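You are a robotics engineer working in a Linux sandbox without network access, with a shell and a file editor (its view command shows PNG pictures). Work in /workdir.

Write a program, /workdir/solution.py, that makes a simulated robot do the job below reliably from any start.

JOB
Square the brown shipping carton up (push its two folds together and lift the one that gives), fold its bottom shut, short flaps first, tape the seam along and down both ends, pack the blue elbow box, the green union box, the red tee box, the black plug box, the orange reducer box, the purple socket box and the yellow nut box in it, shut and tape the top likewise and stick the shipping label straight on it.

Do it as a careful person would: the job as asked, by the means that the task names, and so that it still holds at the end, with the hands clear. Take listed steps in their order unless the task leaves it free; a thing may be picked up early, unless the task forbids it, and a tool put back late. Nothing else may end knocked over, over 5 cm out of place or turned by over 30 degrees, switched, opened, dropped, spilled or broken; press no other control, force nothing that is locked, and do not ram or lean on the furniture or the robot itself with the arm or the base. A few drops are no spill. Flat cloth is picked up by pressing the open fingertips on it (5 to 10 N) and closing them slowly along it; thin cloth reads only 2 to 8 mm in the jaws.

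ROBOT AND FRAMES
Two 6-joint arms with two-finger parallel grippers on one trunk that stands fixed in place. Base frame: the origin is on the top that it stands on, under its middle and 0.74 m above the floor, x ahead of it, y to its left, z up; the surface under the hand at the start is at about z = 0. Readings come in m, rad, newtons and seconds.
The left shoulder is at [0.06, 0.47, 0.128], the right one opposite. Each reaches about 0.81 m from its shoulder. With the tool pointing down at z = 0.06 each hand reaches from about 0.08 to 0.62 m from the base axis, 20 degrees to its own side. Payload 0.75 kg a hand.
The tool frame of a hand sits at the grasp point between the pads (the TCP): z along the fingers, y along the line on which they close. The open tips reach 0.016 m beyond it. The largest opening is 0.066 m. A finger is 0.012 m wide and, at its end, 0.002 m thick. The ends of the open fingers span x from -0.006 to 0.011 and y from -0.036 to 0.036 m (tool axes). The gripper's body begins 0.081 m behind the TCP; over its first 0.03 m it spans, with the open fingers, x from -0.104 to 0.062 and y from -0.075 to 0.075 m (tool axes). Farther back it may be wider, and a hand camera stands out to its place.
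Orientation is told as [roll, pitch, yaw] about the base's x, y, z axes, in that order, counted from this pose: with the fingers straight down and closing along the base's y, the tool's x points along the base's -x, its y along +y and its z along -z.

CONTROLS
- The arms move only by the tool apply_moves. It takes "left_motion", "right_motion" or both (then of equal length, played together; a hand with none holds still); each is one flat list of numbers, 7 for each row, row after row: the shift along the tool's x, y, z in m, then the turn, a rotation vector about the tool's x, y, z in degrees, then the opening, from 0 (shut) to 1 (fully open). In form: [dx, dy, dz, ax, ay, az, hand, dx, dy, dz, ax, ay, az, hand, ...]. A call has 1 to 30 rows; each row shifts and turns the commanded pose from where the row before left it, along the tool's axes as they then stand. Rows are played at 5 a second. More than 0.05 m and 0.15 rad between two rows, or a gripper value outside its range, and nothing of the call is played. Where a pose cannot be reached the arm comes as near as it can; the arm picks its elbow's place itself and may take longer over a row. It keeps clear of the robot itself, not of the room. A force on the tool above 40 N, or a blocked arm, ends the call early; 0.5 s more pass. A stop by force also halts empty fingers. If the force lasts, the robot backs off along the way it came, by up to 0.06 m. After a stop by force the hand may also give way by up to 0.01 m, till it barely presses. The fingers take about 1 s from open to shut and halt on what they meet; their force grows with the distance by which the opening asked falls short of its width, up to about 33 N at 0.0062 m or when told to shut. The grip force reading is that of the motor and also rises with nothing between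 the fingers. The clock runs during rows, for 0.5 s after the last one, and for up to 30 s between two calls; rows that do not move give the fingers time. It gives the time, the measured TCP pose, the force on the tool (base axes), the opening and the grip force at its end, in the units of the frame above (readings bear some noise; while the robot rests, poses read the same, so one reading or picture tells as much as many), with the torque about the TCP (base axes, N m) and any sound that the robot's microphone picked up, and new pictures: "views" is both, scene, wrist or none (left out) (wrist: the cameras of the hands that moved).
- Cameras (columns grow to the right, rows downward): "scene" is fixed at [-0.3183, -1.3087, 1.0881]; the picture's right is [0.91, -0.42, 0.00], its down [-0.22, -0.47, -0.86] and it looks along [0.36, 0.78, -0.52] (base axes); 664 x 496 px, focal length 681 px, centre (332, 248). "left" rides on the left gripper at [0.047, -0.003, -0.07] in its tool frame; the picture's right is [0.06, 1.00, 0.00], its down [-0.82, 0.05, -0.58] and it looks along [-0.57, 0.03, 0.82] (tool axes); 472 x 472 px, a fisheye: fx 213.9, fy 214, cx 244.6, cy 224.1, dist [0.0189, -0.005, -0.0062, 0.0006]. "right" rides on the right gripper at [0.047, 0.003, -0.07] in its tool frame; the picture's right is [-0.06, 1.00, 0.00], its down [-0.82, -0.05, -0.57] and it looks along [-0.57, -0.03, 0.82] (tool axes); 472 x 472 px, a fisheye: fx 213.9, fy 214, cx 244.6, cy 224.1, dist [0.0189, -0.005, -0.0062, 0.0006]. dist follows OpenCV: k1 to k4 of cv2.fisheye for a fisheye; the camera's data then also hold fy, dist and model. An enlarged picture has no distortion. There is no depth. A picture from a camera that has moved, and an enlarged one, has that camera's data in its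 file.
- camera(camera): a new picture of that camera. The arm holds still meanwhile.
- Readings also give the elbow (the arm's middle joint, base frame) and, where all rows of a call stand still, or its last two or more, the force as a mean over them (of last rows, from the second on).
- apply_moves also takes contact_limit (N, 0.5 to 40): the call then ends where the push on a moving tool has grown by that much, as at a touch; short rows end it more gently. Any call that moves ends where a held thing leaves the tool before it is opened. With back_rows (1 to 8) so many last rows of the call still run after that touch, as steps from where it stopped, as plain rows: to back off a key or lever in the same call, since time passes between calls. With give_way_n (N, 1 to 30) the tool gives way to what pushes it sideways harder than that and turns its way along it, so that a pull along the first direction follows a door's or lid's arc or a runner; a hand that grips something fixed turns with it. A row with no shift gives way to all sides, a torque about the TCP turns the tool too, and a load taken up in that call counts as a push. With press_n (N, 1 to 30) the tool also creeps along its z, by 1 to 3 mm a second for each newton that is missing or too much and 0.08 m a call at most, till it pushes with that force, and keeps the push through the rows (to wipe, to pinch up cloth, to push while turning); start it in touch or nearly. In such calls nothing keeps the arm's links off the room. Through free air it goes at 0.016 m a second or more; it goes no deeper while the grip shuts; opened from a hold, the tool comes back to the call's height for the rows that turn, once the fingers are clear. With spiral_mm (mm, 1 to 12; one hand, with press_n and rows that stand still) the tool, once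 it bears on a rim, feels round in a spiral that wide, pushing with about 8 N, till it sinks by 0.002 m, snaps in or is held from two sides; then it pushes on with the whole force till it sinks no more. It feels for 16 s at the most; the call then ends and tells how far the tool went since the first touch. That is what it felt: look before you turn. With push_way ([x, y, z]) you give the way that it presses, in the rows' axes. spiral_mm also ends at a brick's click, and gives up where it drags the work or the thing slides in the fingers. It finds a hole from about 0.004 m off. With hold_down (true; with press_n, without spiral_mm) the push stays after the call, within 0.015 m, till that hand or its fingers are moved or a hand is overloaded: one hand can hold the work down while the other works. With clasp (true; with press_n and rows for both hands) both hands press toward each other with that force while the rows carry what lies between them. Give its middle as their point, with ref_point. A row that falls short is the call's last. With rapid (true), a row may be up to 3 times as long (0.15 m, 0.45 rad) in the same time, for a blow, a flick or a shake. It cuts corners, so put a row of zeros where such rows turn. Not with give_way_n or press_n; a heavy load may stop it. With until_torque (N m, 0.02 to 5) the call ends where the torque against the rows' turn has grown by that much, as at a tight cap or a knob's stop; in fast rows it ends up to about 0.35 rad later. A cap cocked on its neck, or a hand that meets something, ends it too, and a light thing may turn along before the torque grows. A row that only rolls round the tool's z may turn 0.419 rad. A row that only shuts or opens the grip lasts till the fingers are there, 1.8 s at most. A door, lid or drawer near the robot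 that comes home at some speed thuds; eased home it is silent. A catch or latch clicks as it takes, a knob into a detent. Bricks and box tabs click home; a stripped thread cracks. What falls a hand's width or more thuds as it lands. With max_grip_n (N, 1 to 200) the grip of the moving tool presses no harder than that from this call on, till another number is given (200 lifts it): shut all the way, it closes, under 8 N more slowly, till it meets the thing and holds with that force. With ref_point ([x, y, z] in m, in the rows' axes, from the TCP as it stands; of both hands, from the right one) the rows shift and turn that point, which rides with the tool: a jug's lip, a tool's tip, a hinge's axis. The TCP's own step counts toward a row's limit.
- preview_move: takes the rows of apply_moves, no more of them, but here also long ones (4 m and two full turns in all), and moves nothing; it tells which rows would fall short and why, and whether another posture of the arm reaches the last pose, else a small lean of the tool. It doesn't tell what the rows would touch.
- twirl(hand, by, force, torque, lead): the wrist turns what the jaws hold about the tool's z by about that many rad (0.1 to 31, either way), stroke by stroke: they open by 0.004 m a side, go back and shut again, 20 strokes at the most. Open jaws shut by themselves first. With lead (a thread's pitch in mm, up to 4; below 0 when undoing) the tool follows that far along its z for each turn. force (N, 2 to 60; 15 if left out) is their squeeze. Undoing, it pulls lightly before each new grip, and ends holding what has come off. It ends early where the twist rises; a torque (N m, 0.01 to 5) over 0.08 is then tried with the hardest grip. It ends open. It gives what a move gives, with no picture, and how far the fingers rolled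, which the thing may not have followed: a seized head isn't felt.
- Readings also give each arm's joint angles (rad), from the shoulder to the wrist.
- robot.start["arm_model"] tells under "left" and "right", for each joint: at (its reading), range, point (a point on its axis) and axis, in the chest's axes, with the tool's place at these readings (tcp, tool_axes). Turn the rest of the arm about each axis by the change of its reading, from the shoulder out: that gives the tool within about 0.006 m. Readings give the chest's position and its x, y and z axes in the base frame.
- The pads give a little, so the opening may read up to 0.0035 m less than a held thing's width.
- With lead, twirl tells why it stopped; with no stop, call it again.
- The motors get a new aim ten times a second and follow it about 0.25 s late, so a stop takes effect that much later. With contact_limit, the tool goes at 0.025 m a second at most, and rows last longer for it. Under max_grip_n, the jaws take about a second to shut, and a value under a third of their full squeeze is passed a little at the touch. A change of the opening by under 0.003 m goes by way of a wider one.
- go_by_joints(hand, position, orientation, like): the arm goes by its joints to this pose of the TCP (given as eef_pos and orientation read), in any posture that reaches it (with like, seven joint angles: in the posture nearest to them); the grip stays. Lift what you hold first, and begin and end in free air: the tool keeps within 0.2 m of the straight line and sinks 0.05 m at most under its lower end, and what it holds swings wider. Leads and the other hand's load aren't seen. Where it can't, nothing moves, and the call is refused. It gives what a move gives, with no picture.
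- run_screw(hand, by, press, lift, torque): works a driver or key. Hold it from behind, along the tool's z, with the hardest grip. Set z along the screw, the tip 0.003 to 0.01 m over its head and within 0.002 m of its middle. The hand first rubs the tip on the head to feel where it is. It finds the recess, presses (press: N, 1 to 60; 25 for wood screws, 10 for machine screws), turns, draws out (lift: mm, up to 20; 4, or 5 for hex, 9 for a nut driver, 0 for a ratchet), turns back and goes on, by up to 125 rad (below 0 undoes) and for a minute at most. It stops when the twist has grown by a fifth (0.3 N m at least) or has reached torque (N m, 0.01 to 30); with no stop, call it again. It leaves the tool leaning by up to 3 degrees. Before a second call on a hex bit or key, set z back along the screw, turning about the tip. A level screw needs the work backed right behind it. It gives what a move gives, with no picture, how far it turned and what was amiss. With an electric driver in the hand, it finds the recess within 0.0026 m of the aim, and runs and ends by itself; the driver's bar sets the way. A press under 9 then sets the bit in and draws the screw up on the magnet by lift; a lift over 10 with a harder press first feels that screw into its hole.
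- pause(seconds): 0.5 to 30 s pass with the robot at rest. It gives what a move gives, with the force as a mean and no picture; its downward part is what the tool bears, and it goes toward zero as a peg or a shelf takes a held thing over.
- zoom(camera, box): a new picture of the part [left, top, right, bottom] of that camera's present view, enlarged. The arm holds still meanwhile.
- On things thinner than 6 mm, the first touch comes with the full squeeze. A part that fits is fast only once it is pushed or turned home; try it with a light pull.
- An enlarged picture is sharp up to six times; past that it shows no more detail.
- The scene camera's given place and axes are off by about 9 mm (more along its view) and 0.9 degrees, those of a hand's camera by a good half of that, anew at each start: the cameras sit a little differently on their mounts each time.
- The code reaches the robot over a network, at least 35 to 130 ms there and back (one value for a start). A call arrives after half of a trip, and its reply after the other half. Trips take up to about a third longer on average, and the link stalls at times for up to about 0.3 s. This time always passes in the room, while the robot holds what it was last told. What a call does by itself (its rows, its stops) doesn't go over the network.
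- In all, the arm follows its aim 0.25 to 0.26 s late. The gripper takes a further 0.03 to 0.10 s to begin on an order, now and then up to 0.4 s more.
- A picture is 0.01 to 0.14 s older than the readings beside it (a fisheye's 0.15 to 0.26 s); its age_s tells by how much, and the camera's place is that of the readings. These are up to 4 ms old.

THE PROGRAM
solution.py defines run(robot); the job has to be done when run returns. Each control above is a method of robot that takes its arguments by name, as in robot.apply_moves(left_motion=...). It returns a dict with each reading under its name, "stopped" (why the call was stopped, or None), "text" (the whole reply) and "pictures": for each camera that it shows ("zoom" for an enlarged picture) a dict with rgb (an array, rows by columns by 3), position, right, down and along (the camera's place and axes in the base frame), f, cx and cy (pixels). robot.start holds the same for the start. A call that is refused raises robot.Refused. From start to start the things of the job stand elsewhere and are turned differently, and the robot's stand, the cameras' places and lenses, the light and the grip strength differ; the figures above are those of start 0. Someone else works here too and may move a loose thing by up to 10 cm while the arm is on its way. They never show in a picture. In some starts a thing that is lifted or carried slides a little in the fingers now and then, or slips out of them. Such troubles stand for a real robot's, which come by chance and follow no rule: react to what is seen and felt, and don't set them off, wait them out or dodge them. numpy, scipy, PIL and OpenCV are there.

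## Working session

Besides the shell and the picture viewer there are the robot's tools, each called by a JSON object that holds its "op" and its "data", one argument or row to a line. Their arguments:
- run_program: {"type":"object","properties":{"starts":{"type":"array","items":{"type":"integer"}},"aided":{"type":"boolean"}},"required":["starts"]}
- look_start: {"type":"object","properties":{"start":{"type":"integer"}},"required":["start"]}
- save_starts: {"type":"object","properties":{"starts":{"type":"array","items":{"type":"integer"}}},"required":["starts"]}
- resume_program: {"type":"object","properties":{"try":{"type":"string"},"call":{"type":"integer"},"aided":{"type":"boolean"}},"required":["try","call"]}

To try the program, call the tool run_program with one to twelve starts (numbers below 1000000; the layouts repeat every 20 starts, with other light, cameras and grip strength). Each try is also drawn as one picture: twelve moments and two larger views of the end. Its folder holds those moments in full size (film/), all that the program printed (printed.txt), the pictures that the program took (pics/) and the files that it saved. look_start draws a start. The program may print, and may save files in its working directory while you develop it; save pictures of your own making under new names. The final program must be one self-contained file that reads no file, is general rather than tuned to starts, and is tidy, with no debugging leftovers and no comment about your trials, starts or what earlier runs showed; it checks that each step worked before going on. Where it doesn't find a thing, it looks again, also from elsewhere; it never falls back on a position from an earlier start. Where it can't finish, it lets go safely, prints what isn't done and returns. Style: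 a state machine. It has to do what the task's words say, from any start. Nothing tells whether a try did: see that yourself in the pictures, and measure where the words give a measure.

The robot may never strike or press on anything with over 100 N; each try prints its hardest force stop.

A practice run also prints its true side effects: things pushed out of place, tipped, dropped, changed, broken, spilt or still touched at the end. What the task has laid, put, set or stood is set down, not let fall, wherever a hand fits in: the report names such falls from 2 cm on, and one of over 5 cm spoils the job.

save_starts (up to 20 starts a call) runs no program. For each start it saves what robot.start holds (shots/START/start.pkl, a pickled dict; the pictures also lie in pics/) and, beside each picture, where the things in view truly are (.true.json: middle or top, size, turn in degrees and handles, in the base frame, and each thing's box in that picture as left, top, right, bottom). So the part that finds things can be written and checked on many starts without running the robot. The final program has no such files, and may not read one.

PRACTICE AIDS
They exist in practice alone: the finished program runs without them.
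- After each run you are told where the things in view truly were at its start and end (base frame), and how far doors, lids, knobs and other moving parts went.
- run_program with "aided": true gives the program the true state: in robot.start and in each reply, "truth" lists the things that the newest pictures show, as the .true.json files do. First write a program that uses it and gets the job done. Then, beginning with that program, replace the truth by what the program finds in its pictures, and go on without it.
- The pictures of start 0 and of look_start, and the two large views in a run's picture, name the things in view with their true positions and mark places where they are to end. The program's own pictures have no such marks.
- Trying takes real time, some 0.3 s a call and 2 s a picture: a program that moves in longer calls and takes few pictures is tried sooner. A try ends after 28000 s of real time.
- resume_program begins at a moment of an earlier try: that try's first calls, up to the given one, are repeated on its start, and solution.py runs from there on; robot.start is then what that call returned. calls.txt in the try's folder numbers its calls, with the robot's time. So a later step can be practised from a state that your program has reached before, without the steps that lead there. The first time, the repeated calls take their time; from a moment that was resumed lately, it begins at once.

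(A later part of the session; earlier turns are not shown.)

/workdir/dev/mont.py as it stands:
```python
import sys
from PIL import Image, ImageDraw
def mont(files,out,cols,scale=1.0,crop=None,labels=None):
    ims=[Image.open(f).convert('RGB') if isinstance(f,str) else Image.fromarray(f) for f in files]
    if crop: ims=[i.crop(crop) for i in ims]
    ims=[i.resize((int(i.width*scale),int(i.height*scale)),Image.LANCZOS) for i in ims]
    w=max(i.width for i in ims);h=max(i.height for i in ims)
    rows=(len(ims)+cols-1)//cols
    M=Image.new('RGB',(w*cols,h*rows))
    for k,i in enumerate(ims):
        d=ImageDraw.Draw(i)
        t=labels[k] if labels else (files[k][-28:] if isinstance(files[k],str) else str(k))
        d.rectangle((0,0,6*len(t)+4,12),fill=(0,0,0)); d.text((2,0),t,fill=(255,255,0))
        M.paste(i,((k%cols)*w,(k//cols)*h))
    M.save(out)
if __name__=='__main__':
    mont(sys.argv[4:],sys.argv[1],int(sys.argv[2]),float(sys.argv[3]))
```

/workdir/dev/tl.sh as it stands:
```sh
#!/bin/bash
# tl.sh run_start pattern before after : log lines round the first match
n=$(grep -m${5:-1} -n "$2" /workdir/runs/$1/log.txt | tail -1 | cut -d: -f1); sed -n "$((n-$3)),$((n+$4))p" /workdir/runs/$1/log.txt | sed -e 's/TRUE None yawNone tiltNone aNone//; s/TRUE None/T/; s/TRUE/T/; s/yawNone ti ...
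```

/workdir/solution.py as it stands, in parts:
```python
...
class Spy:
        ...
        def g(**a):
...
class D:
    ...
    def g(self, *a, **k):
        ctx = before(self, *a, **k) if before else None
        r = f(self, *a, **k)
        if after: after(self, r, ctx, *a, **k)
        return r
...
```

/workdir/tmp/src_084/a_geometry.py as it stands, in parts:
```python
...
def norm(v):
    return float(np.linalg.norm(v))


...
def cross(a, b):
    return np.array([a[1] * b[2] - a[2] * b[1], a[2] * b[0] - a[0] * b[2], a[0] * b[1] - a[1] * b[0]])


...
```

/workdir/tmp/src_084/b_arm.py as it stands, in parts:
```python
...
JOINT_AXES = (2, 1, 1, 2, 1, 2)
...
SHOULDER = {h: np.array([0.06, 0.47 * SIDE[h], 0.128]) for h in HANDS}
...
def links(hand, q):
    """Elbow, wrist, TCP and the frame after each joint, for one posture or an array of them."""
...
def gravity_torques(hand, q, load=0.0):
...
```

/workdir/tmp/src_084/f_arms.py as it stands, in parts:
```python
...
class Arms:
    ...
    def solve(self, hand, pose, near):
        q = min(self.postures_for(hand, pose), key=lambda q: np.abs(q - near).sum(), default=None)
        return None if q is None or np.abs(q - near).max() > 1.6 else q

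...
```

```bash
cd /workdir; awk '$1>=504 && $1<=520 && $2==1' runs/084_start31/ft.txt | cut -c1-200; head -3 runs/084_start31/ft.txt; sed -n 60,117p src/b_arm.py
```

```text
504 1 0.35 0.867 0.185 2.032 0.134 -1.056 -0.209 1.0 1.0 -1.0 1.0 -1.0 -1.0 -4.2 -9.1 5.3 -0.1 0.27 0.1
506 1 0.35 1.255 0.326 1.817 0.52 -1.098 -0.56 1.0 1.0 -1.0 1.0 -1.0 -1.0 -1.9 -11.3 5.8 -0.1 0.27 0.19
508 1 0.35 1.41 0.45 1.607 0.586 -1.007 -0.998 1.0 1.0 -1.0 1.0 1.0 -1.0 -2.5 -13.6 1.8 0.09 -0.13 -0.2
509 1 0.35 1.492 0.623 1.353 0.649 -0.857 -1.374 1.0 1.0 -1.0 1.0 1.0 -1.0 -2.3 -18.8 -3.6 0.47 0.02 -0.22
510 1 0.35 1.503 0.668 1.354 0.606 -0.791 -1.578 -1.0 -1.0 1.0 -1.0 -1.0 1.0 -0.2 23.1 -7.8 0.06 0.54 0.24
511 1 0.35 1.499 0.667 1.408 0.557 -0.74 -1.73 -1.0 1.0 1.0 -1.0 -1.0 1.0 -4.0 6.3 3.5 0.21 0.82 0.04
512 1 0.35 1.51 0.705 1.326 0.616 -0.773 -1.672 1.0 1.0 -1.0 1.0 -1.0 1.0 -0.3 -17.9 -0.6 -0.08 0.18 0.15
513 1 0.35 1.492 0.7 1.361 0.623 -0.796 -1.531 -1.0 -1.0 1.0 -0.55 1.0 1.0 -0.9 -11.3 -2.2 0.51 0.05 -0.12
515 1 0.35 1.497 0.698 1.293 0.719 -0.691 -1.637 0.18 -1.0 -1.0 1.0 1.0 -1.0 0.6 5.4 -0.5 -0.1 0.41 0.2
516 1 0.35 1.511 0.693 1.251 0.618 -0.545 -1.548 -1.0 1.0 -1.0 -1.0 -1.0 1.0 0.7 3.9 -0.8 -0.09 0.22 0.19
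517 1 0.35 1.497 0.693 1.283 0.691 -0.621 -1.588 -1.0 1.0 1.0 1.0 -1.0 -1.0 -1.4 -5.6 -2.5 0.47 0.16 -0.28
518 1 0.35 1.504 0.691 1.194 0.848 -0.517 -1.754 0.18 -1.0 -1.0 1.0 1.0 -1.0 0.8 6.0 1.1 -0.06 0.39 0.25
520 1 0.35 1.189 0.428 1.094 1.098 -0.36 0.199 -1.0 -1.0 1.0 1.0 -1.0 -1.0 10.2 20.6 -3.0 -0.44 -0.2 0.34
2 0 0.0 -0.211 -0.401 1.97 0.077 1.237 -0.223 1.0 -1.0 1.0 1.0 -1.0 1.0 9.3 -2.5 5.3 0.0 0.28 0.03
4 1 0.0 0.211 -0.401 1.972 -0.077 1.234 0.223 1.0 -1.0 1.0 -1.0 -1.0 1.0 10.2 1.5 4.6 0.01 0.36 0.01
6 0 0.0 -0.944 0.396 1.049 -0.003 1.695 0.009 -1.0 1.0 -1.0 -1.0 1.0 1.0 -9.6 14.5 -7.9 -0.17 -0.26 0.05
              (0.9, wrist + R @ [-0.01, 0, 0.08], 5), (load, tcp + R @ [0.07, 0, -0.03], 5)]
    torques = np.zeros(6)
    for j, pivot in enumerate((shoulder, shoulder, elbow, wrist, wrist, wrist)):
        moment = sum(mass * (centre - pivot) for mass, centre, last in masses if last >= j)
        axis = frames[j][:, JOINT_AXES[j]]
        torques[j] = 9.81 * (moment[0] * axis[1] - moment[1] * axis[0])
    return torques


def joint_lag(torques, way):
    """How far the joints come to rest from their aim, by load and last direction of travel."""
    t = torques
    rising = np.array([-4, -4.3 + t[1], -6.5 + 0.83 * t[2], -5, -5.5 + 6 * t[4], -4.5])
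    falling = np.array([4, 11.1 + 4.7 * t[1], 1.2 + 3.8 * t[2], 5, 5.8 + 6 * t[4], 4.2])
    return (rising * (1 + way) + falling * (1 - way)) / 2000


FINGER_BALLS = np.array([[0.004, 0.002, 0.010, 0.006], [0.004, 0.007, -0.008, 0.011],
                         [0.004, 0.015, -0.032, 0.018], [0.004, 0.021, -0.06, 0.023]])
BODY_BALLS = np.array([[0, 0.055, -0.1, 0.021], [0, -0.055, -0.1, 0.021], [0, 0.02, -0.104, 0.025],
                       [0, -0.02, -0.104, 0.025], [0.044, 0, -0.088, 0.019], [-0.045, 0, -0.11, 0.027],
                       [-0.079, 0, -0.108, 0.026], [0, 0, -0.148, 0.037]])
UPPER_BALLS, ARM_BALLS, FINGERS, LOAD = 3, 10, slice(10, 18), slice(26, None)


def arm_balls(hand, q, opening, carried=()):
    """Balls (x, y, z, radius) that cover an arm, its hand and what it holds, for an array of postures."""
    elbow, wrist, tcp, frames = links(hand, np.atleast_2d(q))
    own = np.vstack([FINGER_BALLS, FINGER_BALLS * [1, -1, 1, 1], BODY_BALLS, *carried])
    apart = np.outer(np.r_[[0.5] * 4, [-0.5] * 4, np.zeros(len(own) - 8)], Y)
    local = own[:, :3] + np.reshape(opening, (-1, 1, 1)) * apart
    centres = [SHOULDER[hand] + t * frames[1][..., 2] for t in (0.09, 0.16, 0.23)]
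    centres += [elbow + frames[1] @ [-0.04, side, 0] for side in (-0.022, 0.022)]
    centres += [elbow + t * (wrist - elbow) for t in np.linspace(0.12, 1, 5)]
    centres = np.concatenate([np.stack(centres, axis=1), tcp[:, None] + local @ frames[5].transpose(0, 2, 1)], axis=1)
    radii = np.r_[0.03, 0.028, 0.028, 0.04, 0.04, 0.04, 0.033, 0.033, 0.036, 0.04, own[:, 3]]
    return np.concatenate([centres, np.broadcast_to(radii[:, None], centres.shape[:2] + (1,))], axis=2)


def ball_gaps(a, b):
    """Least gap between two sets of balls, per posture."""
    gaps = np.linalg.norm(a[:, :, None, :3] - b[:, None, :, :3], axis=3) - a[:, :, None, 3] - b[:, None, :, 3]
    return gaps.min(axis=(1, 2))


def read_pose(reply, hand):
    roll, pitch, yaw = reply[hand + "_orientation"]
    R = turn(2, yaw) @ turn(1, pitch) @ turn(0, roll) @ FINGERS_DOWN
    return np.array(reply[hand + "_eef_pos"], float), R


def read_joints(reply, hand):
    q = np.array(reply[hand + "_joint angles"], float)[[0, 1, 3, 4, 5, 6]]
    if hand == "left":
        q[[0, 3, 5]] *= -1
    return q
```

```bash
cd /workdir; cat dev/head.py | head -40; cat > tmp/fric.py <<'E'
import sys,glob,re,numpy as np
sys.path.insert(0,'/workdir')
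exec(open('/workdir/solution.py').read().split('# ---------------------------------------------------------------- the things')[0]) if False else None
import importlib.util
src=open('/workdir/src/a_geometry.py').read()+open('/workdir/src/b_arm.py').read()
exec(src)
def jac(hand,q):
    elbow,wrist,tcp,frames=links(hand,q)
    piv=(SHOULDER[hand],SHOULDER[hand],elbow,wrist,wrist,wrist)
    J=np.zeros((6,6))
    for j in range(6):
        a=frames[j][:,JOINT_AXES[j]]
        J[:3,j]=np.cross(a,tcp-piv[j]);J[3:,j]=a
    return J
np.set_printoptions(precision=2,suppress=True,linewidth=200)
if __name__=='__main__':
  for d in sorted(glob.glob('/workdir/runs/084_*')):
    D=np.loadtxt(d+'/ft.txt')
    D=D[D[:,1]==1]
    tau=np.array([jac('right',r[3:9]).T@r[15:21] for r in D]); g=np.array([gravity_torques('right',r[3:9],r[2]) for r in D]); w=D[:,9:15]
    out=[]
    for j in (0,1,2,3,4):
        ok=(np.abs(w[:,j])>0.99)&(np.abs(D[:,7])>0.3)
        A=np.column_stack([w[:,j],w[:,j]*np.abs(g[:,j]),g[:,j]])[ok] if j in(1,2) else w[ok,j:j+1]
        y=tau[ok,j]; W=np.ones(len(y))
        for _ in range(20):
            c=np.linalg.lstsq(A*W[:,None],y*W,rcond=None)[0]; r=y-A@c; W=1/np.sqrt(np.maximum(np.abs(r),0.05))
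        out.append(f"{c} ±{np.median(np.abs(r)):.2f}")
    print(d[-7:],len(D),' | '.join(out))
E
python3 tmp/fric.py
```

```text
import sys,os,glob,json,pickle
os.environ['OPENBLAS_NUM_THREADS']='1'
for _f in sorted(glob.glob('/workdir/src/[a-z]_*.py')): exec(compile(open(_f).read(),_f,'exec'))
def replay(run,n):
    """belief, views, truth of a saved look"""
    bd,vs,a,k,(tum,uns,dou,sto,flo),truth=pickle.load(open(f'/workdir/runs/{run}/looks/{n:03d}.pkl','rb'))
    b=Belief(); b.__dict__.update(bd); views=[View(unpack(p),c,b,balls,w) for c,p,balls,w in vs]
    e=Eyes.__new__(Eyes); e.belief=b; e.sealed=False; e.tumbled,e.unsure,e.doubts,e.stowed,e.floors=tum,uns,dou,sto,flo; return e,views,truth,k
def looks(run): return sorted(int(os.path.basename(f)[:3]) for f in glob.glob(f'/workdir/runs/{run}/looks/*.pkl'))
def sheet(ims,cols,path='/workdir/tmp/m1.png'):
    h=max(i.shape[0] for i in ims); w=max(i.shape[1] for i in ims); out=np.zeros((h*((len(ims)+cols-1)//cols),w*cols,3),'u1')
    for k,i in enumerate(ims): out[k//cols*h:k//cols*h+i.shape[0],k%cols*w:k%cols*w+i.shape[1]]=i
    cv2.imwrite(path,out[...,::-1])
def crop(v,P,r=0.07,n=160,text=''):
    u=v.pixels(np.array(P,float)); s=v.focal[0]*r/norm(P-v.p); g=np.stack(np.meshgrid(np.linspace(-s,s,n),np.linspace(-s,s,n)),-1)+u
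    im=np.ascontiguousarray(np.clip(v.sample(g)*205,0,255).astype('u1')); cv2.putText(im,text,(2,12),0,0.45,(255,255,0),1); return im
start20 204 [-0.61] ±0.80 | [ 0.67 -0.2   0.05] ±1.24 | [-4.64  0.46  0.07] ±1.06 | [0.12] ±0.38 | [1.05] ±1.37
start21 44 [-0.16] ±0.38 | [-0.4   0.07  0.06] ±0.94 | [-1.04 -0.71  0.03] ±1.03 | [0.06] ±0.18 | [0.98] ±1.77
start22 203 [-0.46] ±0.85 | [ 0.6  -0.24  0.03] ±1.51 | [-5.29  0.5   0.09] ±1.20 | [0.12] ±0.39 | [0.78] ±1.65
start23 232 [-0.47] ±0.75 | [ 0.2  -0.18  0.03] ±1.57 | [-7.31  1.1   0.12] ±1.15 | [0.13] ±0.34 | [0.51] ±1.33
start30 190 [-0.33] ±0.98 | [ 0.52 -0.26  0.07] ±1.12 | [-3.78  0.28  0.05] ±1.01 | [0.14] ±0.34 | [0.32] ±1.53
start31 230 [-0.37] ±0.81 | [ 0.02 -0.14  0.03] ±1.37 | [-7.44  1.17  0.1 ] ±1.20 | [0.08] ±0.27 | [0.46] ±1.51
start32 195 [-0.45] ±0.97 | [-0.51 -0.06  0.01] ±1.45 | [-5.76  0.69  0.13] ±1.09 | [0.08] ±0.36 | [0.77] ±1.41
start33 204 [-0.54] ±0.90 | [ 1.42 -0.46  0.12] ±1.32 | [-6.52  1.    0.09] ±1.13 | [0.09] ±0.35 | [0.15] ±1.69
start34 196 [-0.43] ±1.16 | [ 0.78 -0.25  0.05] ±1.36 | [-5.05  0.48  0.1 ] ±1.00 | [0.11] ±0.38 | [1.11] ±1.56
start35 151 [-0.43] ±0.48 | [ 0.52 -0.33  0.06] ±1.13 | [-4.23  0.38  0.08] ±0.90 | [0.14] ±0.22 | [0.41] ±1.25
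start38 289 [-0.38] ±0.70 | [ 1.22 -0.41  0.18] ±1.48 | [-4.13  0.26  0.24] ±1.25 | [0.14] ±0.31 | [1.34] ±1.34
start39 201 [-0.41] ±0.75 | [-0.82 -0.    0.01] ±1.39 | [-6.53  0.92  0.13] ±0.93 | [0.13] ±0.39 | [0.21] ±1.21
```

```bash
cd /workdir; cat > tmp/fric2.py <<'E'
exec(open('/workdir/tmp/fric.py').read().split("if __name__")[0])
def maps(J,kind):
    if kind=='pos': return np.linalg.pinv(J[:3].T)
    if kind=='pos3': return np.c_[np.linalg.pinv(J[:3,:3].T),np.zeros((3,3))]
    if kind=='wrist':
        return None
    L,lam=kind
    S=np.diag([1,1,1,L,L,L]); Js=S@J
    return (S@np.linalg.solve(Js@Js.T+lam**2*np.eye(6),Js))[:3]
Ds={d[-2:]:np.loadtxt(d+'/ft.txt') for d in sorted(glob.glob('/workdir/runs/084_*'))}
def feats(D,kind):
    A=[]
    for r in D:
        M=maps(jac('right',r[3:9]),kind); g=gravity_torques('right',r[3:9],r[2]); w=r[9:15]
        A.append(np.c_[M*w,(M*w*np.abs(g))[:,1:3],(M*g)[:,1:3]])
    return np.array(A)
def fit(A,y):
    A=A.reshape(-1,A.shape[-1]);y=y.ravel();W=np.ones(len(y))
    for _ in range(20):
        c=np.linalg.lstsq(A*W[:,None],y*W,rcond=None)[0]; r=y-A@c; W=1/np.sqrt(np.maximum(np.abs(r),0.3))
    return c,np.median(np.abs(r))
if __name__=='__main__':
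  D=np.vstack([Ds[k] for k in('31','32','39')]); D=D[(D[:,1]==1)&(np.abs(D[:,9:15]).min(1)>0.99)]
  print(len(D),np.median(np.abs(D[:,15:18])))
  for kind in ['pos','pos3',(1,0.001),(1,0.02),(1,0.05),(1,0.1),(0.3,0.02),(0.3,0.05),(0.1,0.02),(0.1,0.05)]:
    print(kind,*fit(feats(D,kind),D[:,15:18]))
E
python3 tmp/fric2.py
```

```text
475 4.9
pos [-0.67 -1.2  -7.53  0.15 -0.07 -0.   -0.19  1.08  0.07  0.06] 2.503926359358524
pos3 [-0.48 -0.86 -2.56 -0.    0.    0.   -0.16  0.2   0.07  0.06] 2.564914428249498
(1, 0.001) [-0.23 -1.6  -1.29 -0.02 -0.25 -0.04 -0.07 -0.05  0.11  0.06] 1.1689752456669762
(1, 0.02) [-0.23 -1.51 -1.41 -0.07 -0.26 -0.02 -0.09 -0.03  0.11  0.06] 1.1073707999990199
(1, 0.05) [-0.27 -1.19 -2.1  -0.12 -0.33 -0.04 -0.18  0.07  0.11  0.07] 0.9958951718607336
(1, 0.1) [-0.36 -1.1  -2.88 -0.17 -0.4  -0.08 -0.27  0.11  0.13  0.11] 1.2847215098292708
(0.3, 0.02) [-0.24 -1.49 -1.46 -0.09 -0.27 -0.03 -0.1  -0.02  0.11  0.06] 1.096174281635368
(0.3, 0.05) [-0.29 -1.15 -2.39 -0.16 -0.36 -0.06 -0.2   0.12  0.1   0.07] 1.0868835169988342
(0.1, 0.02) [-0.27 -1.32 -1.99 -0.16 -0.34 -0.04 -0.14  0.07  0.11  0.07] 1.0189748379010037
(0.1, 0.05) [-0.37 -1.09 -3.92 -0.44 -0.32 -0.17 -0.23  0.39  0.1   0.07] 1.4974773447387988
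```

```bash
cd /workdir; cat > tmp/fric3.py <<'E'
exec(open('/workdir/tmp/fric2.py').read().split("if __name__=='__main__':\n  D=")[0])
import itertools
kind=(1,0.035)
WAYS=np.array(list(itertools.product((1,-1),repeat=6)))
def worst(q,load):
    M=maps(jac('right',q),kind); g=gravity_torques('right',q,load)
    f=np.array([0.25,1.35+0.13*abs(g[1]),1.75,0.1,0.29,0.03]); b=np.r_[0,0.11*g[1],0.06*g[2],0,0,0]
    return np.linalg.norm((WAYS*f+b)@M.T,axis=1).max()
for k,D in Ds.items():
    D=D[(D[:,1]==1)&(np.abs(D[:,9:15]).min(1)>0.99)]
    A=feats(D,kind); c0=np.array([-0.25,-1.35,-1.75,-0.1,-0.29,-0.03,-0.13,0,0.11,0.06])
    P=A@c0; c,r=fit(P[...,None],D[:,15:18])
    G=D[D[:,2]>0.3]
    w=np.array([worst(x[3:9],x[2]) for x in G]); F=np.linalg.norm(G[:,15:18],axis=1)
    print(k,'scale',c,round(r,2),'worst',np.sort(w)[::-1][:4],'F',np.sort(F)[::-1][:4], G[np.argmax(w),[0,3,4,5,6,7,8]] if len(G) else '')
E
python3 tmp/fric3.py; for s in 31 32 39 23; do grep -h "STOP" runs/084_start$s/log.txt | cut -c1-110 | head -4; done
```

```text
20 scale [0.85] 1.02 worst [19.65 19.29 19.16 18.89] F [22.22 20.75 17.03 16.37] [570.     1.52   0.64   1.47   0.59  -0.85  -1.51]
21 scale [0.98] 0.68 worst [] F [] 
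22 scale [0.99] 0.93 worst [20.9  20.49 20.27 19.97] F [23.51 22.08 18.82 18.57] [557.     1.59   0.69   1.37   0.61  -0.85  -1.5 ]
23 scale [1.05] 0.98 worst [32.72 32.28 31.06 30.91] F [29.08 28.96 25.31 23.48] [647.     1.53   0.83   0.71   1.49  -0.69  -2.45]
30 scale [0.92] 0.95 worst [18.93 18.62 18.55 18.39] F [21.89 21.7  17.3  17.08] [496.     1.57   0.6    1.53   0.66  -0.91  -1.5 ]
31 scale [0.94] 1.08 worst [24.87 24.74 23.65 22.9 ] F [25.5  24.38 23.18 20.42] [581.     1.45   0.67   1.01   1.1   -0.41  -1.68]
32 scale [0.99] 0.92 worst [26.08 26.   25.96 25.52] F [35.05 34.23 23.29 20.98] [550.     1.58   0.72   1.01   1.22  -0.68  -2.2 ]
33 scale [0.95] 0.95 worst [22.69 20.03 19.5  19.38] F [22.91 21.65 20.44 18.61] [528.     1.03   0.17   1.08   0.58   0.74  -2.48]
34 scale [0.96] 0.92 worst [21.13 20.67 20.46 20.17] F [23.49 22.68 19.69 18.6 ] [548.     1.57   0.7    1.35   0.67  -0.87  -1.64]
35 scale [0.87] 0.8 worst [17.87 17.64 17.63 17.27] F [19.12 17.01 15.31 14.59] [195.     1.61   0.4    1.59   0.58  -0.75  -1.51]
38 scale [0.92] 0.91 worst [18.94 18.76 18.65 18.17] F [22.24 17.98 17.93 17.76] [283.     1.61   0.45   1.48   0.81  -0.71  -1.77]
39 scale [1.] 0.85 worst [25.64 25.64 25.59 25.46] F [23.04 20.   19.98 19.96] [620.     1.52   0.78   1.08   0.68  -0.64  -1.15]
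#513 t992     apply_moves STOP stopped in row 4 (right hand): the force on the tool passed its limit at 40 N (
#515 t994     apply_moves STOP stopped in row 5 (right hand): the arm was blocked; the commanded pose is now t
#516 t997     apply_moves STOP stopped in row 6 (right hand): the force on the tool passed its limit at 40 N (
#517 t998     apply_moves STOP stopped in row 4 (right hand): the force on the tool passed its limit at 40 N (
#425 t818     apply_moves STOP stopped in row 8 (left hand): the force on the tool passed its limit at 40 N (t
#539 t1039     apply_moves STOP stopped in row 10 (right hand): the force on the tool passed its limit at 40 N
#541 t1042     apply_moves STOP stopped in row 5 (right hand): the arm was blocked; the commanded pose is now 
#542 t1044     apply_moves STOP stopped in row 4 (right hand): the force on the tool passed its limit at 40 N 
#316 t690     apply_moves STOP stopped in row 4 (left hand): the held thing left the tool; the commanded pose 
#399 t801     apply_moves STOP stopped in row 8 (left hand): the held thing left the tool; the commanded pose 
#434 t846     apply_moves STOP stopped in row 4 (left hand): the held thing left the tool; the commanded pose 
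#467 t887     apply_moves STOP stopped in row 2 (left hand): the held thing left the tool; the commanded pose 
#314 t593     apply_moves STOP stopped in row 1 (right hand): the held thing left the tool; the commanded pose
#634 t1164     apply_moves STOP stopped in row 10 (right hand): the force on the tool passed its limit at 40 N
#636 t1167     apply_moves STOP stopped in row 5 (right hand): the arm was blocked; the commanded pose is now 
#637 t1169     apply_moves STOP stopped in row 4 (right hand): the force on the tool passed its limit at 40 N 
```

```bash
cd /workdir; ls runs/084_start31 runs/084_start31/film; ls runs/084_start31/pics | tail -20; ls runs/084_start31/looks | tail; W=260 dev/tl.sh 084_start31 "TROUBLE" 1 24; grep -n "POLE\|ARM_BASE" src/c_things.py
```

```text
runs/084_start31:
calls.txt
ck_047_make_room.pkl
ck_108_square.pkl
ck_147_stand_up.pkl
ck_163_fold.pkl
ck_175_fold.pkl
ck_190_fold.pkl
ck_210_fold.pkl
ck_224_fold.pkl
ck_224_take_gun.pkl
ck_236_tape.pkl
ck_260_return_gun.pkl
ck_270_check_tape.pkl
ck_276_turn_over.pkl
ck_292_splay.pkl
ck_292_turn_over.pkl
ck_305_pack.pkl
ck_321_pack.pkl
ck_337_pack.pkl
ck_353_pack.pkl
ck_369_pack.pkl
ck_386_pack.pkl
ck_402_pack.pkl
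ck_418_fold.pkl
ck_418_pack.pkl
ck_430_fold.pkl
ck_445_fold.pkl
ck_465_fold.pkl
ck_479_fold.pkl
ck_479_take_gun.pkl
ck_491_tape.pkl
ck_513_recover.pkl
ck_515_return_gun.pkl
ck_517_recover.pkl
ck_518_return_gun.pkl
ck_535_fold.pkl
ck_535_take_gun.pkl
ck_547_tape.pkl
ck_570_recover.pkl
ck_572_return_gun.pkl
ck_574_recover.pkl
ck_575_return_gun.pkl
ck_578_recover.pkl
ck_579_return_gun.pkl
ck_582_give_up.pkl
ck_582_recover.pkl
ck_592_done.pkl
film
film.png
ft.txt
log.txt
looks
pics
printed.txt
solution.py

runs/084_start31/film:
00_0s.png
01_50s.png
02_83s.png
03_133s.png
04_167s.png
05_265s.png
06_339s.png
07_476s.png
08_618s.png
09_848s.png
10_1015s.png
11_1150s.png
579_zoom.json
579_zoom.png
583_right.json
583_right.png
584_zoom.json
584_zoom.png
587_right.json
587_right.png
588_zoom.json
588_zoom.png
591_right.json
591_right.png
592_zoom.json
592_zoom.png
602_right.json
602_right.png
603_left.json
603_left.png
604_zoom.json
604_zoom.png
539.pkl
539_r.jpg
539_s.jpg
543.pkl
543_r.jpg
543_s.jpg
554.pkl
554_l.jpg
554_r.jpg
554_s.jpg
#513 t992 apply_moves STOP stopped in row 4 (right hand):  at 40 N (
#513 t992 TROUBLE follow < run < tape < do_tape:3253 :: a move was stopped: stopped in row 4 (right hand):  at 40 N (
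#513 t992 ===== recover cpu 90 pics 185 real 1626
#514 t993 tear l[1 1 12] w0 T yaw-49.0 a88 bT90 fT90 lT90 rT90
#515 t994 apply_moves STOP stopped in row 5 (right hand): the arm was blocked; the commanded pose is now the measured one stopped in row 5 (right hand): the arm was blocked; the commanded pose is now the measured one
#515 t994 tear r[0 0 0] w25 T yaw-49.0 a88 bT90 fT90 lT90 rT90
#515 t994 ===== return_gun cpu 90 pics 185 real 1633
#515 t994 go r 0.39 [4, 0, -90] q[-0.4 0.6 1.5 0.7 2. 2.4]
#516 t997 apply_moves STOP stopped in row 6 (right hand):  at 40 N (
#517 t998 apply_moves STOP stopped in row 4 (right hand):  at 40 N (
#517 t998 TROUBLE run_plan < <genexpr> < travel < go < prepare < put_gun_back < do_return_gun:3260 :: an arm met something on its way
#517 t998 ===== recover cpu 91 pics 185 real 1644
#518 t1000 apply_moves STOP stopped in row 5 (right hand): the arm was blocked; the commanded pose is now the measured one stopped in row 5 (right hand): the arm was blocked; the commanded pose is now the measured one
#518 t1000 tear r[0 0 0] w25 T yaw-49.0 a88 bT90 fT90 lT90 rT90
#518 t1000 ===== return_gun cpu 91 pics 185 real 1653
#518 t1000 go r 0.38 [4, 0, -90] q[-0.4 0.6 1.5 0.7 2. 2.4]
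#520 t1008 apply_moves heard: snap
#525 t1023 look rs 0.2s car 31/35 gun 162/212[3,3,0] fee 88/130 lea 16/24 
#525 t1023 go r 0.86 [8, 0, -90] q[-0.5 0.5 1.7 0.7 1.9 2.3]
#528 t1025 look rs 0.1s car 26/37 gun 153/214[2,3,0] fee 87/126 lea 16/25 
#530 t1025 look rs 0.2s car 25/36 gun 150/215[2,3,1] fee 85/128 lea 16/25 
#531 t1031 down r[-1 1 1] w22 T yaw-49.0 a88 bT90 fT90 lT90 rT90
#532 t1032 open r[-1 0 1] w46 T yaw-49.0 a88 bT90 fT90 lT90 rT90
#533 t1034 leave r[1 1 0] w46 T yaw-49.0 a88 bT90 fT90 lT90 rT90
#535 t1034 look rs 0.1s car 16/20 
#535 t1034 ===== fold cpu 93 pics 193 real 1731
183:POLE = [fixture((-0.082, 0, 0.36), (0.042, 0.042, 0.68), -0.273), fixture((0, 0, 0.045), (0.09, 0.09, 0.09))]
184:ARM_BASE = {h: [fixture(SHOULDER[h] - 0.043 * Z, (0.1, 0.1, 0.17)), fixture(SHOULDER[h] - 0.11 * Z, (0.19, 0.19, 0.036)),
186:FIXTURES = POLE + ARM_BASE["left"] + ARM_BASE["right"]
```

```bash
cd /workdir; ls runs/084_start31/pics | grep png | awk -F_ '$1>=500' | tr '\n' ' '; echo; ls runs/084_start32/pics | grep png | awk -F_ '$1>=520' | tr '\n' ' '; echo; W=200 dev/tl.sh 084_start32 "TROUBLE" 22 14 2; W=200 dev/tl.sh 084_start39 "TROUBLE.*do_tape" 16 8 1
```

```text
509_left.png 510_right.png 511_zoom.png 514_left.png 515_right.png 516_zoom.png 524_left.png 525_right.png 526_zoom.png 529_right.png 530_zoom.png 533_right.png 534_zoom.png 542_right.png 543_left.png 544_zoom.png 573_right.png 574_zoom.png 576_right.png 577_zoom.png 578_right.png 579_zoom.png 583_right.png 584_zoom.png 587_right.png 588_zoom.png 591_right.png 592_zoom.png 602_right.png 603_left.png 604_zoom.png 
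525_left.png 526_right.png 527_zoom.png 530_left.png 531_right.png 532_zoom.png 540_left.png 541_right.png 542_zoom.png 545_left.png 546_right.png 547_zoom.png 554_left.png 555_right.png 556_zoom.png 558_right.png 559_zoom.png 562_right.png 563_zoom.png 575_right.png 576_left.png 577_zoom.png 
#517 t986 lift r[0 -3 0] w22 T yaw-55.0 a88 bT53 fT53 lT89
#517 t986 ===== tape cpu 103 pics 195 real 1583
#517 t986 go l 0.99 [0, 0, -50, 45] q[-1.1 0.3 1.3 0.1 1. -0.2] r 0.74 [14] q[0.7 -0.1 2.1 0.1 -0.9 -0.1]
#527 t1006 look rls 0.3s car 245/249 gun 94/171[,2,-1,0] fee 29/49 
#527 t1006 carton [327 -8 52] [-55 0 0] sk93 up[52 87 53 89] | T [326 -10 52] yaw-55.0 a88 bT53 fT53 lT89 rT89
#528 t1010 hold roller[169 7 69] rot[0 0 1] l[0 -3 11] w40 T [326 -10 52] yaw-55.0 a88 bT90 fT90 lT90 rT90
#529 t1012 lower roller[136 2 -41] rot[0 -8 3] r[0 1 -3] w22 T [326 -10 52] yaw-55.0 a88 bT90 fT90 lT90 rT90
#530 t1013 touch roller[128 6 -40] rot[1 -10 0] r[4 -3 -3] w22 T [326 -10 52] yaw-55.0 a88 bT90 fT90 lT90 rT90
#531 t1014 apply_moves heard: rip
#531 t1014 stick roller[127 6 -40] rot[1 -9 -1] r[5 -4 -5] w22 T [326 -10 52] yaw-55.0 a88 bT90 fT90 lT90 rT90
#532 t1017 apply_moves heard: rip
#532 t1017 climb roller[112 22 22] rot[6 -3 1] r[0 0 -4] w22 T [326 -10 52] yaw-55.0 a88 bT90 fT90 lT90 rT90
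#533 t1019 apply_moves heard: rip
#533 t1019 edge roller[72 15 14] rot[8 1 0] r[1 -3 10] w22 T [326 -10 52] yaw-55.0 a88 bT90 fT90 lT90 rT90
#534 t1022 aside roller[71 14 15] rot[8 1 0] l[-1 1 -2] w0 T yaw-55.0 bT90 fT90 lT90 rT90
#535 t1027 apply_moves heard: rip, rip, rip
#535 t1027 along roller[-83 12 14] rot[8 1 -1] r[0 -3 10] w22 T yaw-55.0 a88 bT90 fT90 lT90 rT90
#536 t1030 anchor roller[-84 12 14] rot[8 1 0] l[1 -6 19] w0 T yaw-55.0 bT90 fT90 lT90 rT90
#537 t1033 apply_moves heard: rip
#537 t1033 over roller[-118 6 7] rot[6 -19 0] r[2 -1 4] w22 T yaw-55.0 bT90 fT90 lT90 rT90
#538 t1036 tilt roller[-152 7 -5] rot[3 -36 3] r[0 2 -5] w22 T yaw-55.0 bT90 fT90 lT90 rT90
#539 t1039 apply_moves STOP stopped in row 10 (right hand):  at 40 N (
#539 t1039 TROUBLE follow < run < tape < do_tape:3253 :: a move was stopped: stopped in row 10 (right hand):  at 40 N (
#539 t1039 ===== recover cpu 104 pics 198 real 1719
#540 t1041 meet l[2 3 15] w0 T yaw-55.0 a88 bT90 fT90 lT90 rT90
#541 t1042 apply_moves STOP stopped in row 5 (right hand): the arm was blocked; the commanded pose is now the measured one stopped in row 5 (right hand): the arm was blocked; the commanded pose is now
#541 t1042 meet r[0 0 0] w22 T yaw-55.0 a88 bT90 fT90 lT90 rT90
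#541 t1042 ===== return_gun cpu 104 pics 198 real 1723
#541 t1042 go r 0.35 [18, 0, -90] q[-0.2 0.3 1.9 0.4 2. 2.1]
#542 t1044 apply_moves STOP stopped in row 4 (right hand):  at 40 N (
#543 t1045 TROUBLE run_plan < <genexpr> < travel < go < prepare < put_gun_back < do_return_gun:3260 :: an arm met something on its way
#543 t1045 ===== recover cpu 104 pics 198 real 1727
#544 t1047 apply_moves STOP stopped in row 5 (right hand): the arm was blocked; the commanded pose is now the measured one stopped in row 5 (right hand): the arm was blocked; the commanded pose is now
#544 t1047 meet r[0 0 0] w22 T yaw-55.0 a88 bT90 fT90 lT90 rT90
#544 t1047 ===== return_gun cpu 104 pics 198 real 1729
#544 t1047 go r 0.35 [18, 0, -90] q[-0.2 0.3 1.9 0.4 2. 2.1]
#545 t1050 apply_moves STOP stopped in row 6 (right hand):  at 40 N (
#596 t1100 carton [312 0 55] [-56 2 1] sk93 up[51 86 53 87] | T [308 2 55] yaw-56.0 tilt92 a88 bT51 fT53 lT89 rT89
#597 t1103 hold roller[170 6 67] rot[2 0 1] l[-1 -2 11] w41 T [308 2 55] yaw-56.0 tilt92 a88 bT89 fT90 lT90 rT90
#598 t1105 lower roller[139 -2 -42] rot[0 -7 3] r[1 -1 -3] w22 T [308 2 55] yaw-56.0 tilt92 a88 bT89 fT90 lT90 rT90
#599 t1107 touch roller[127 2 -41] rot[1 -9 0] r[3 -3 -3] w22 T [308 2 55] yaw-56.0 tilt92 a88 bT89 fT90 lT90 rT90
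#600 t1108 apply_moves heard: rip
#600 t1108 stick roller[128 4 -41] rot[1 -8 0] r[6 -5 -4] w22 T [308 2 55] yaw-56.0 tilt92 a88 bT89 fT90 lT90 rT90
#601 t1110 apply_moves heard: rip
#601 t1110 climb roller[113 23 23] rot[7 -3 1] r[1 1 -3] w22 T [308 2 55] yaw-56.0 tilt92 a88 bT89 fT90 lT90 rT90
#602 t1113 edge roller[72 16 13] rot[9 2 0] r[1 -3 9] w21 T [308 2 55] yaw-56.0 tilt92 a88 bT90 fT90 lT90 rT90
#603 t1116 aside roller[69 15 13] rot[9 2 0] l[-1 1 -1] w0 T yaw-56.0 tilt92 bT89 fT90 lT90 rT90
#604 t1120 apply_moves heard: snap
#604 t1120 along roller[-86 15 14] rot[10 2 -1] r[1 -5 10] w21 T yaw-56.0 tilt92 bT89 fT90 lT90 rT90
#605 t1123 anchor roller[-86 23 14] rot[12 2 -1] l[1 0 16] w0 T yaw-56.0 tilt88 bT90 fT90 lT90 rT90
#606 t1127 over roller[-123 27 11] rot[13 -18 1] r[0 -2 7] w21 T yaw-56.0 tilt88 bT52 fT90 lT90 rT90
#607 t1130 tilt roller[-155 25 -11] rot[9 -34 4] r[1 0 -7] w21 T yaw-56.0 tilt88 bT52 fT90 lT90 rT90
#608 t1133 apply_moves STOP stopped in row 10 (right hand):  at 40 N (
#608 t1133 TROUBLE follow < run < tape < do_tape:3253 :: a move was stopped: stopped in row 10 (right hand):  at 40 N (
#608 t1133 ===== recover cpu 106 pics 232 real 1876
#609 t1134 meet l[0 0 9] w0 T yaw-56.0 tilt92 a88 bT51 fT53 lT89 rT89
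#610 t1136 apply_moves STOP stopped in row 5 (right hand): the arm was blocked; the commanded pose is now the measured one stopped in row 5 (right hand): the arm was blocked; the commanded pose is now
#610 t1136 meet r[0 0 0] w21 T yaw-56.0 tilt92 a88 bT51 fT53 lT89 rT89
#610 t1136 ===== return_gun cpu 106 pics 232 real 1879
#610 t1136 go r 0.07 [18, 65, 20] q[0.7 0.3 1.7 -1.4 1.7 2.4]
#611 t1138 apply_moves STOP stopped in row 7 (right hand):  at 40 N (
#612 t1139 apply_moves STOP stopped in row 4 (right hand):  at 40 N (
```

```bash
cd /workdir; P=runs/084_start31/pics; Q=runs/084_start32/pics; python3 dev/mont.py tmp/m1.png 3 1 $P/514_left.png $P/515_right.png $P/516_zoom.png $Q/545_left.png $Q/546_right.png $Q/547_zoom.png
```

```text
(no output)
```

View /workdir/tmp/m1.png

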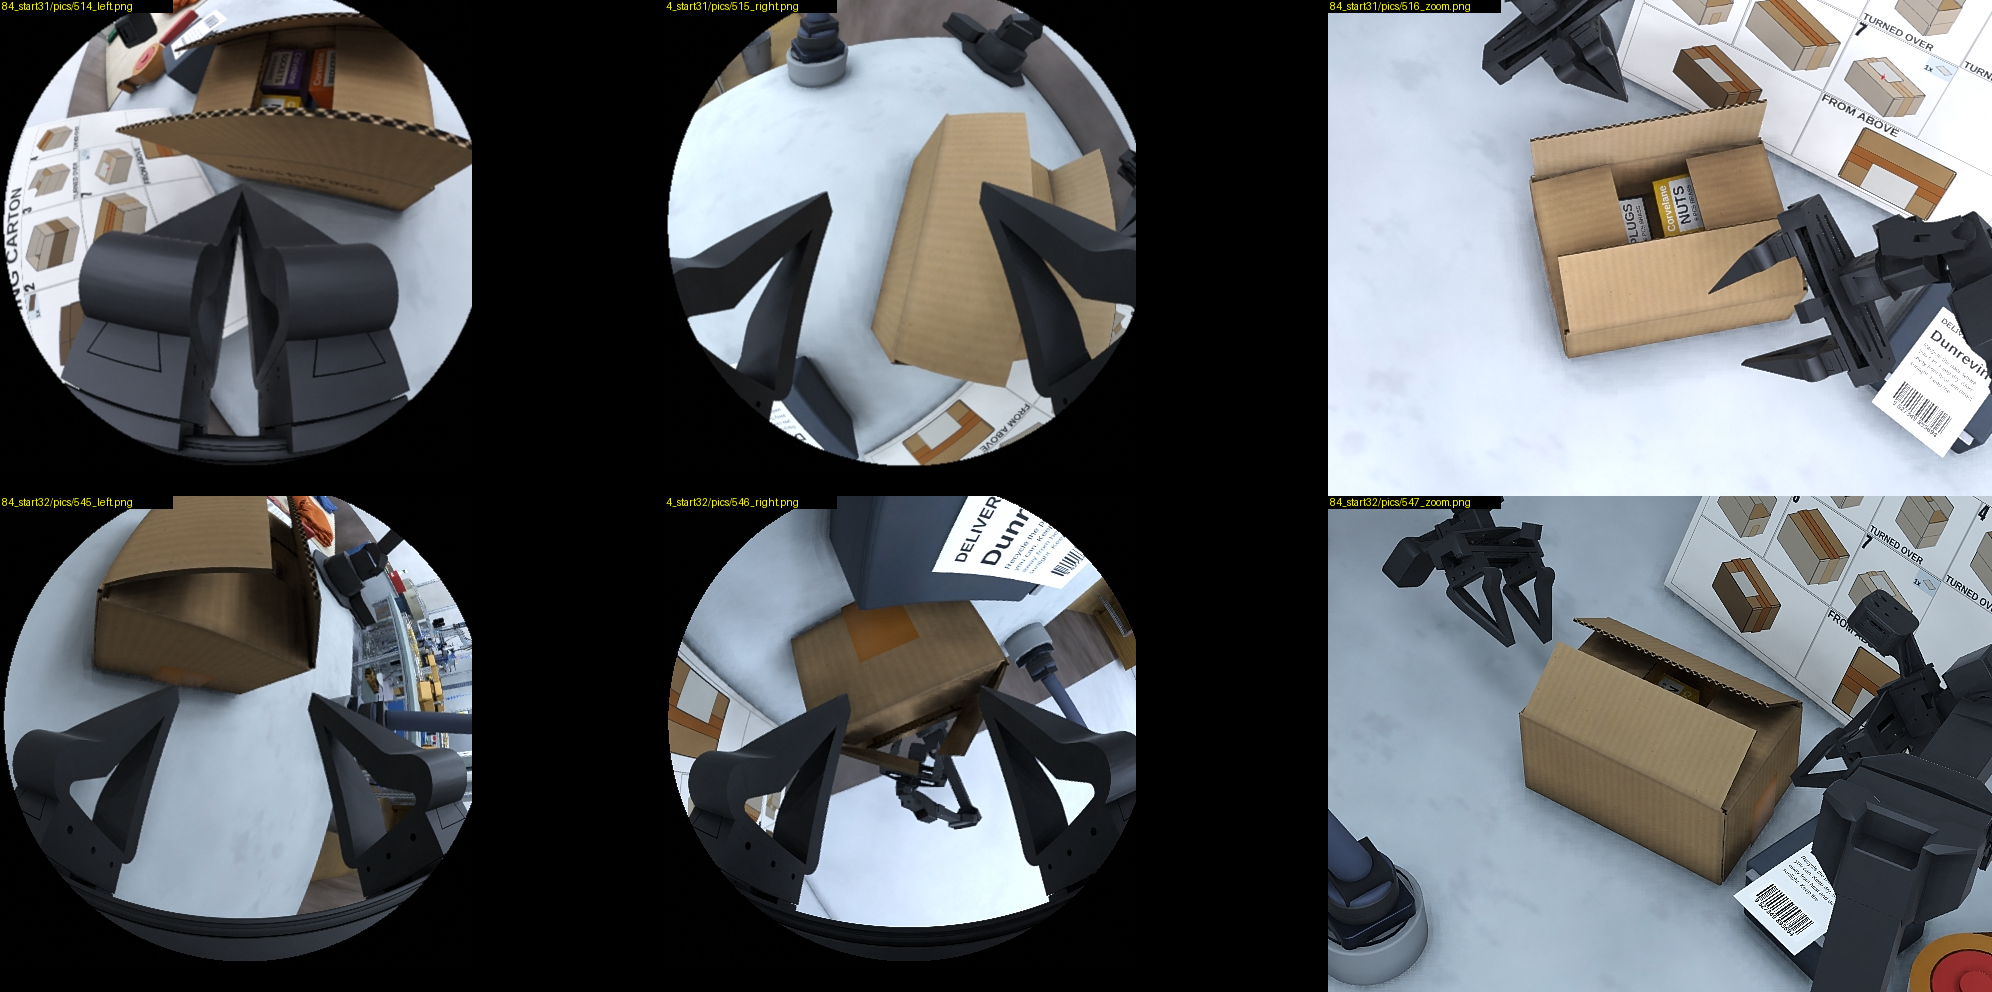

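```bash
cd /workdir; sed -n 1,197p src/z_dev.py | grep -n "snap" ; ls runs/084_start32/film runs/084_start39/film runs/084_start23/film | tr '\n' ' '; ls runs/084_start32/pics | grep png | tail -8; python3 - <<'E'
exec(open('/workdir/tmp/fric.py').read().split("if __name__")[0])
for q in ([1.503,0.668,1.354,0.606,-0.791,-1.578],[1.497,0.698,1.293,0.719,-0.691,-1.637],[1.57,0.6,1.53,0.66,-0.91,-1.5],[1.57,0.7,1.35,0.67,-0.87,-1.64],[1.59,0.69,1.37,0.61,-0.85,-1.5],[1.58,0.72,1.01,1.22,-0.68,-2.2]):
    e,w,t,f=links('right',np.array(q)); print(e.round(3),w.round(3),t.round(3))
E
for s in 32 39 23; do awk '$2==1 && $3>0.3' runs/084_start$s/ft.txt | awk '$4>1.4' | cut -d' ' -f1,4-9,16-18 | head -12; echo; done
```

```text
137:        if n in D.cfg.get('snap', ()): snap(n)
140:def snap(tag, camera='scene', at=None, radius=0.22):
142:    draw(v, None, 'looks/%03d_%s.jpg' % (D.spy.n, tag.replace(' ', '_'))); say('      snap', tag, carton_truth(D.spy.n))
runs/084_start23/film: 00_0s.png 01_51s.png 02_95s.png 03_126s.png 04_185s.png 05_258s.png 06_397s.png 07_561s.png 08_797s.png 09_932s.png 10_1090s.png 11_1242s.png  runs/084_start32/film: 00_0s.png 01_50s.png 02_79s.png 03_123s.png 04_160s.png 05_251s.png 06_313s.png 07_440s.png 08_582s.png 09_795s.png 10_939s.png 11_1080s.png  runs/084_start39/film: 00_0s.png 01_50s.png 02_76s.png 03_120s.png 04_174s.png 05_253s.png 06_375s.png 07_471s.png 08_690s.png 09_949s.png 10_1054s.png 11_1172s.png 556_zoom.png
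558_right.png
559_zoom.png
562_right.png
563_zoom.png
575_right.png
576_left.png
577_zoom.png
[ 0.08 -0.24  0.33] [0.09 0.03 0.2 ] [0.19 0.2  0.24]
[ 0.08 -0.23  0.32] [0.1  0.04 0.2 ] [0.2  0.21 0.22]
[ 0.06 -0.25  0.34] [0.06 0.   0.18] [0.16 0.17 0.22]
[ 0.06 -0.23  0.32] [0.06 0.04 0.18] [0.15 0.2  0.23]
[ 0.06 -0.23  0.32] [0.05 0.03 0.18] [0.13 0.21 0.23]
[ 0.06 -0.23  0.31] [0.06 0.07 0.27] [0.17 0.23 0.28]
230 1.426 0.138 1.848 0.384 -0.908 -0.752 -1.0 -12.0 -2.6
231 1.548 0.274 1.688 0.438 -0.801 -1.107 0.3 -15.3 -6.6
232 1.557 0.302 1.719 0.351 -0.747 -1.281 -1.5 20.2 -5.0
233 1.546 0.316 1.759 0.269 -0.724 -1.346 -3.8 5.6 3.9
234 1.567 0.34 1.705 0.351 -0.756 -1.333 0.3 -16.4 -3.0
537 1.496 0.475 1.609 0.733 -1.21 -1.08 0.0 -16.7 1.7
538 1.557 0.67 1.302 0.787 -1.014 -1.454 -0.4 -20.8 -2.7
539 1.56 0.745 1.309 0.777 -0.93 -1.66 0.9 -0.8 -2.3
541 1.566 0.742 1.258 0.857 -0.85 -1.747 -0.5 6.4 -0.7
542 1.555 0.735 1.276 0.864 -0.834 -1.688 1.2 -0.5 -2.0
543 1.567 0.733 1.237 0.852 -0.864 -1.754 0.9 -19.9 -2.9
544 1.574 0.73 1.159 1.002 -0.754 -1.922 0.3 7.6 -0.7

217 1.532 0.04 1.857 0.763 -0.866 -1.079 0.5 -11.0 0.6
218 1.644 0.236 1.655 0.867 -0.815 -1.463 2.4 -15.9 -7.1
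219 1.663 0.279 1.681 0.836 -0.791 -1.669 -3.6 18.7 -4.6
220 1.663 0.305 1.726 0.789 -0.791 -1.747 -4.0 7.7 3.1
221 1.676 0.325 1.66 0.836 -0.808 -1.716 1.5 -15.6 -4.8
222 1.41 -0.044 1.684 0.948 -0.63 -1.101 3.1 16.6 0.9
604 1.429 0.321 1.826 0.773 -1.319 -0.679 -0.3 -12.7 4.8
606 1.546 0.492 1.532 0.812 -1.194 -1.136 0.6 -16.2 2.5
607 1.597 0.707 1.204 0.874 -1.005 -1.515 0.7 -22.5 -4.9
608 1.609 0.794 1.192 0.89 -0.915 -1.742 -0.3 -18.7 -4.7
610 1.616 0.791 1.108 0.995 -0.843 -1.862 0.2 8.3 1.4
611 1.614 0.787 1.08 0.803 -0.74 -1.621 1.1 5.5 -0.2

298 1.412 0.147 1.819 0.742 -1.126 -0.763 -0.5 -11.9 3.4
300 1.538 0.328 1.553 0.792 -1.031 -1.213 1.4 -16.2 -0.2
301 1.602 0.532 1.264 0.88 -0.881 -1.599 0.1 -21.0 -7.0
302 1.607 0.564 1.278 0.881 -0.803 -1.824 -1.1 25.0 -3.8
303 1.609 0.564 1.346 0.846 -0.773 -1.901 -4.6 7.6 4.1
304 1.62 0.606 1.251 0.897 -0.803 -1.881 2.1 -19.9 -3.6
305 1.464 0.211 1.443 0.929 -0.895 -1.201 0.5 19.1 -0.8
632 1.484 0.504 1.52 0.808 -1.206 -1.157 0.3 -17.0 0.6
633 1.534 0.728 1.162 0.881 -1.011 -1.557 -0.7 -22.7 -4.0
634 1.539 0.812 1.148 0.906 -0.922 -1.789 -1.3 -19.7 -3.9
636 1.539 0.812 1.086 0.998 -0.852 -1.892 1.1 8.6 0.1
637 1.545 0.808 1.131 0.955 -0.81 -1.876 0.2 -18.7 -2.8
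```

```bash
cd /workdir; python3 - <<'E'
exec(open('/workdir/tmp/fric.py').read().split("if __name__")[0])
for d in sorted(glob.glob('/workdir/runs/08[234]_*')):
    try: D=np.loadtxt(d+'/ft.txt')
    except Exception: continue
    stops={int(m) for m in re.findall(r'#(\d+) t\d+ +apply_moves STOP stopped in row \d+ .right hand.: the (?:force|arm was)',open(d+'/log.txt').read())}
    R=D[(D[:,1]==1)&(D[:,2]>0.3)]
    if not len(R): continue
    g=np.array([gravity_torques('right',r[3:9],r[2])[1] for r in R])
    print(d[-11:],' '.join(f"{int(r[0])}{'*' if int(r[0]) in stops else ''}:{x:.2f}{'^' if r[10]<0 else 'v'}" for r,x in zip(R,g) if abs(x)>max(9.2,0))[:230], '| max',np.abs(g).max().round(2))
    E=D[D[:,2]<0.3]; g=np.array([gravity_torques('right' if r[1] else 'left',r[3:9],r[2])[1] for r in E]); print('      empty',np.sort(np.abs(g))[-3:])
E
```

```text
084_start20 316:9.20v 317:9.33^ 318:9.28v 319:9.49v 567:10.05v 568:10.21^ 569:10.16v 570:10.37v | max 10.37
      empty [9.44 9.45 9.47]
084_start22 276:9.22^ 277:9.22v 278:9.37v 553:9.24v 554:10.36v 555:10.55^ 556:10.49v 557:10.70v | max 10.7
      empty [9.29 9.29 9.3 ]
084_start23 301:10.19v 302:10.36^ 303:10.31v 304:10.55v 632:9.55v 633:10.93v 634*:11.22^ 636*:11.33^ 637*:11.30^ 638:11.34v 639*:11.45^ 640*:11.37^ 641:11.46v 642:11.55^ 643*:11.56^ 644:11.54^ 646*:11.61v 647*:11.64^ 648:11.60v 650*:11.55^ | max 11.64
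      empty [9.38 9.43 9.44]
084_start30 234:9.23v 235:9.40^ 236:9.40v 237:9.62v 493:9.72v 494:9.90^ 495:9.87v 496:10.09v | max 10.09
      empty [9.35 9.44 9.47]
084_start31 508:9.45v 509:10.54v 510:10.71^ 511:10.63v 512:10.86v 513*:10.77^ 515*:10.91^ 516*:11.05v 517*:10.96v 518*:11.10^ 520:10.07^ 565:9.42v 566:10.53v 567:10.69^ 568:10.60v 569:10.82v 570*:10.74^ 572*:10.86^ 573*:10.90^ 574:10.84v 575* | max 11.42
      empty [9.11 9.19 9.23]
084_start32 537:9.33v 538:10.60v 539*:10.84^ 541*:10.94^ 542*:10.91^ 543:10.95v 544*:11.08^ 545*:11.16v 546:11.05v 547:11.21^ 549*:11.20v 550:11.20^ 552*:11.21^ 553:11.20v 555*:11.10v 556:11.16v 557:11.37v | max 11.37
      empty [9.2  9.2  9.22]
084_start33 240:9.42v 241:9.59^ 242:9.55v 243:9.78v 521:10.06v 522:10.24^ 523:10.21v 524:10.44v | max 10.44
      empty [9.38 9.43 9.46]
084_start34 289:9.49v 290:9.64^ 291:9.65v 292:9.81v 544:9.23v 545:10.38v 546:10.57^ 547:10.52v 548:10.72v | max 10.72
      empty [9.23 9.25 9.32]
084_start35 193:9.21^ 195:9.39v | max 9.39
      empty [9.36 9.52 9.53]
084_start38 280:9.43v 281:9.55^ 282:9.49v 283:9.74v | max 9.74
      empty [9.22 9.32 9.33]
084_start39 606:9.50v 607:10.83v 608*:11.12^ 610*:11.26^ 611*:11.42v 612*:11.38v 614*:11.43^ 615:11.37v 617*:11.35v 618:11.37v 620*:11.51^ 621*:11.46v 623*:11.44^ 624:11.46v 625:11.56v | max 11.56
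      empty [9.38 9.43 9.46]
```

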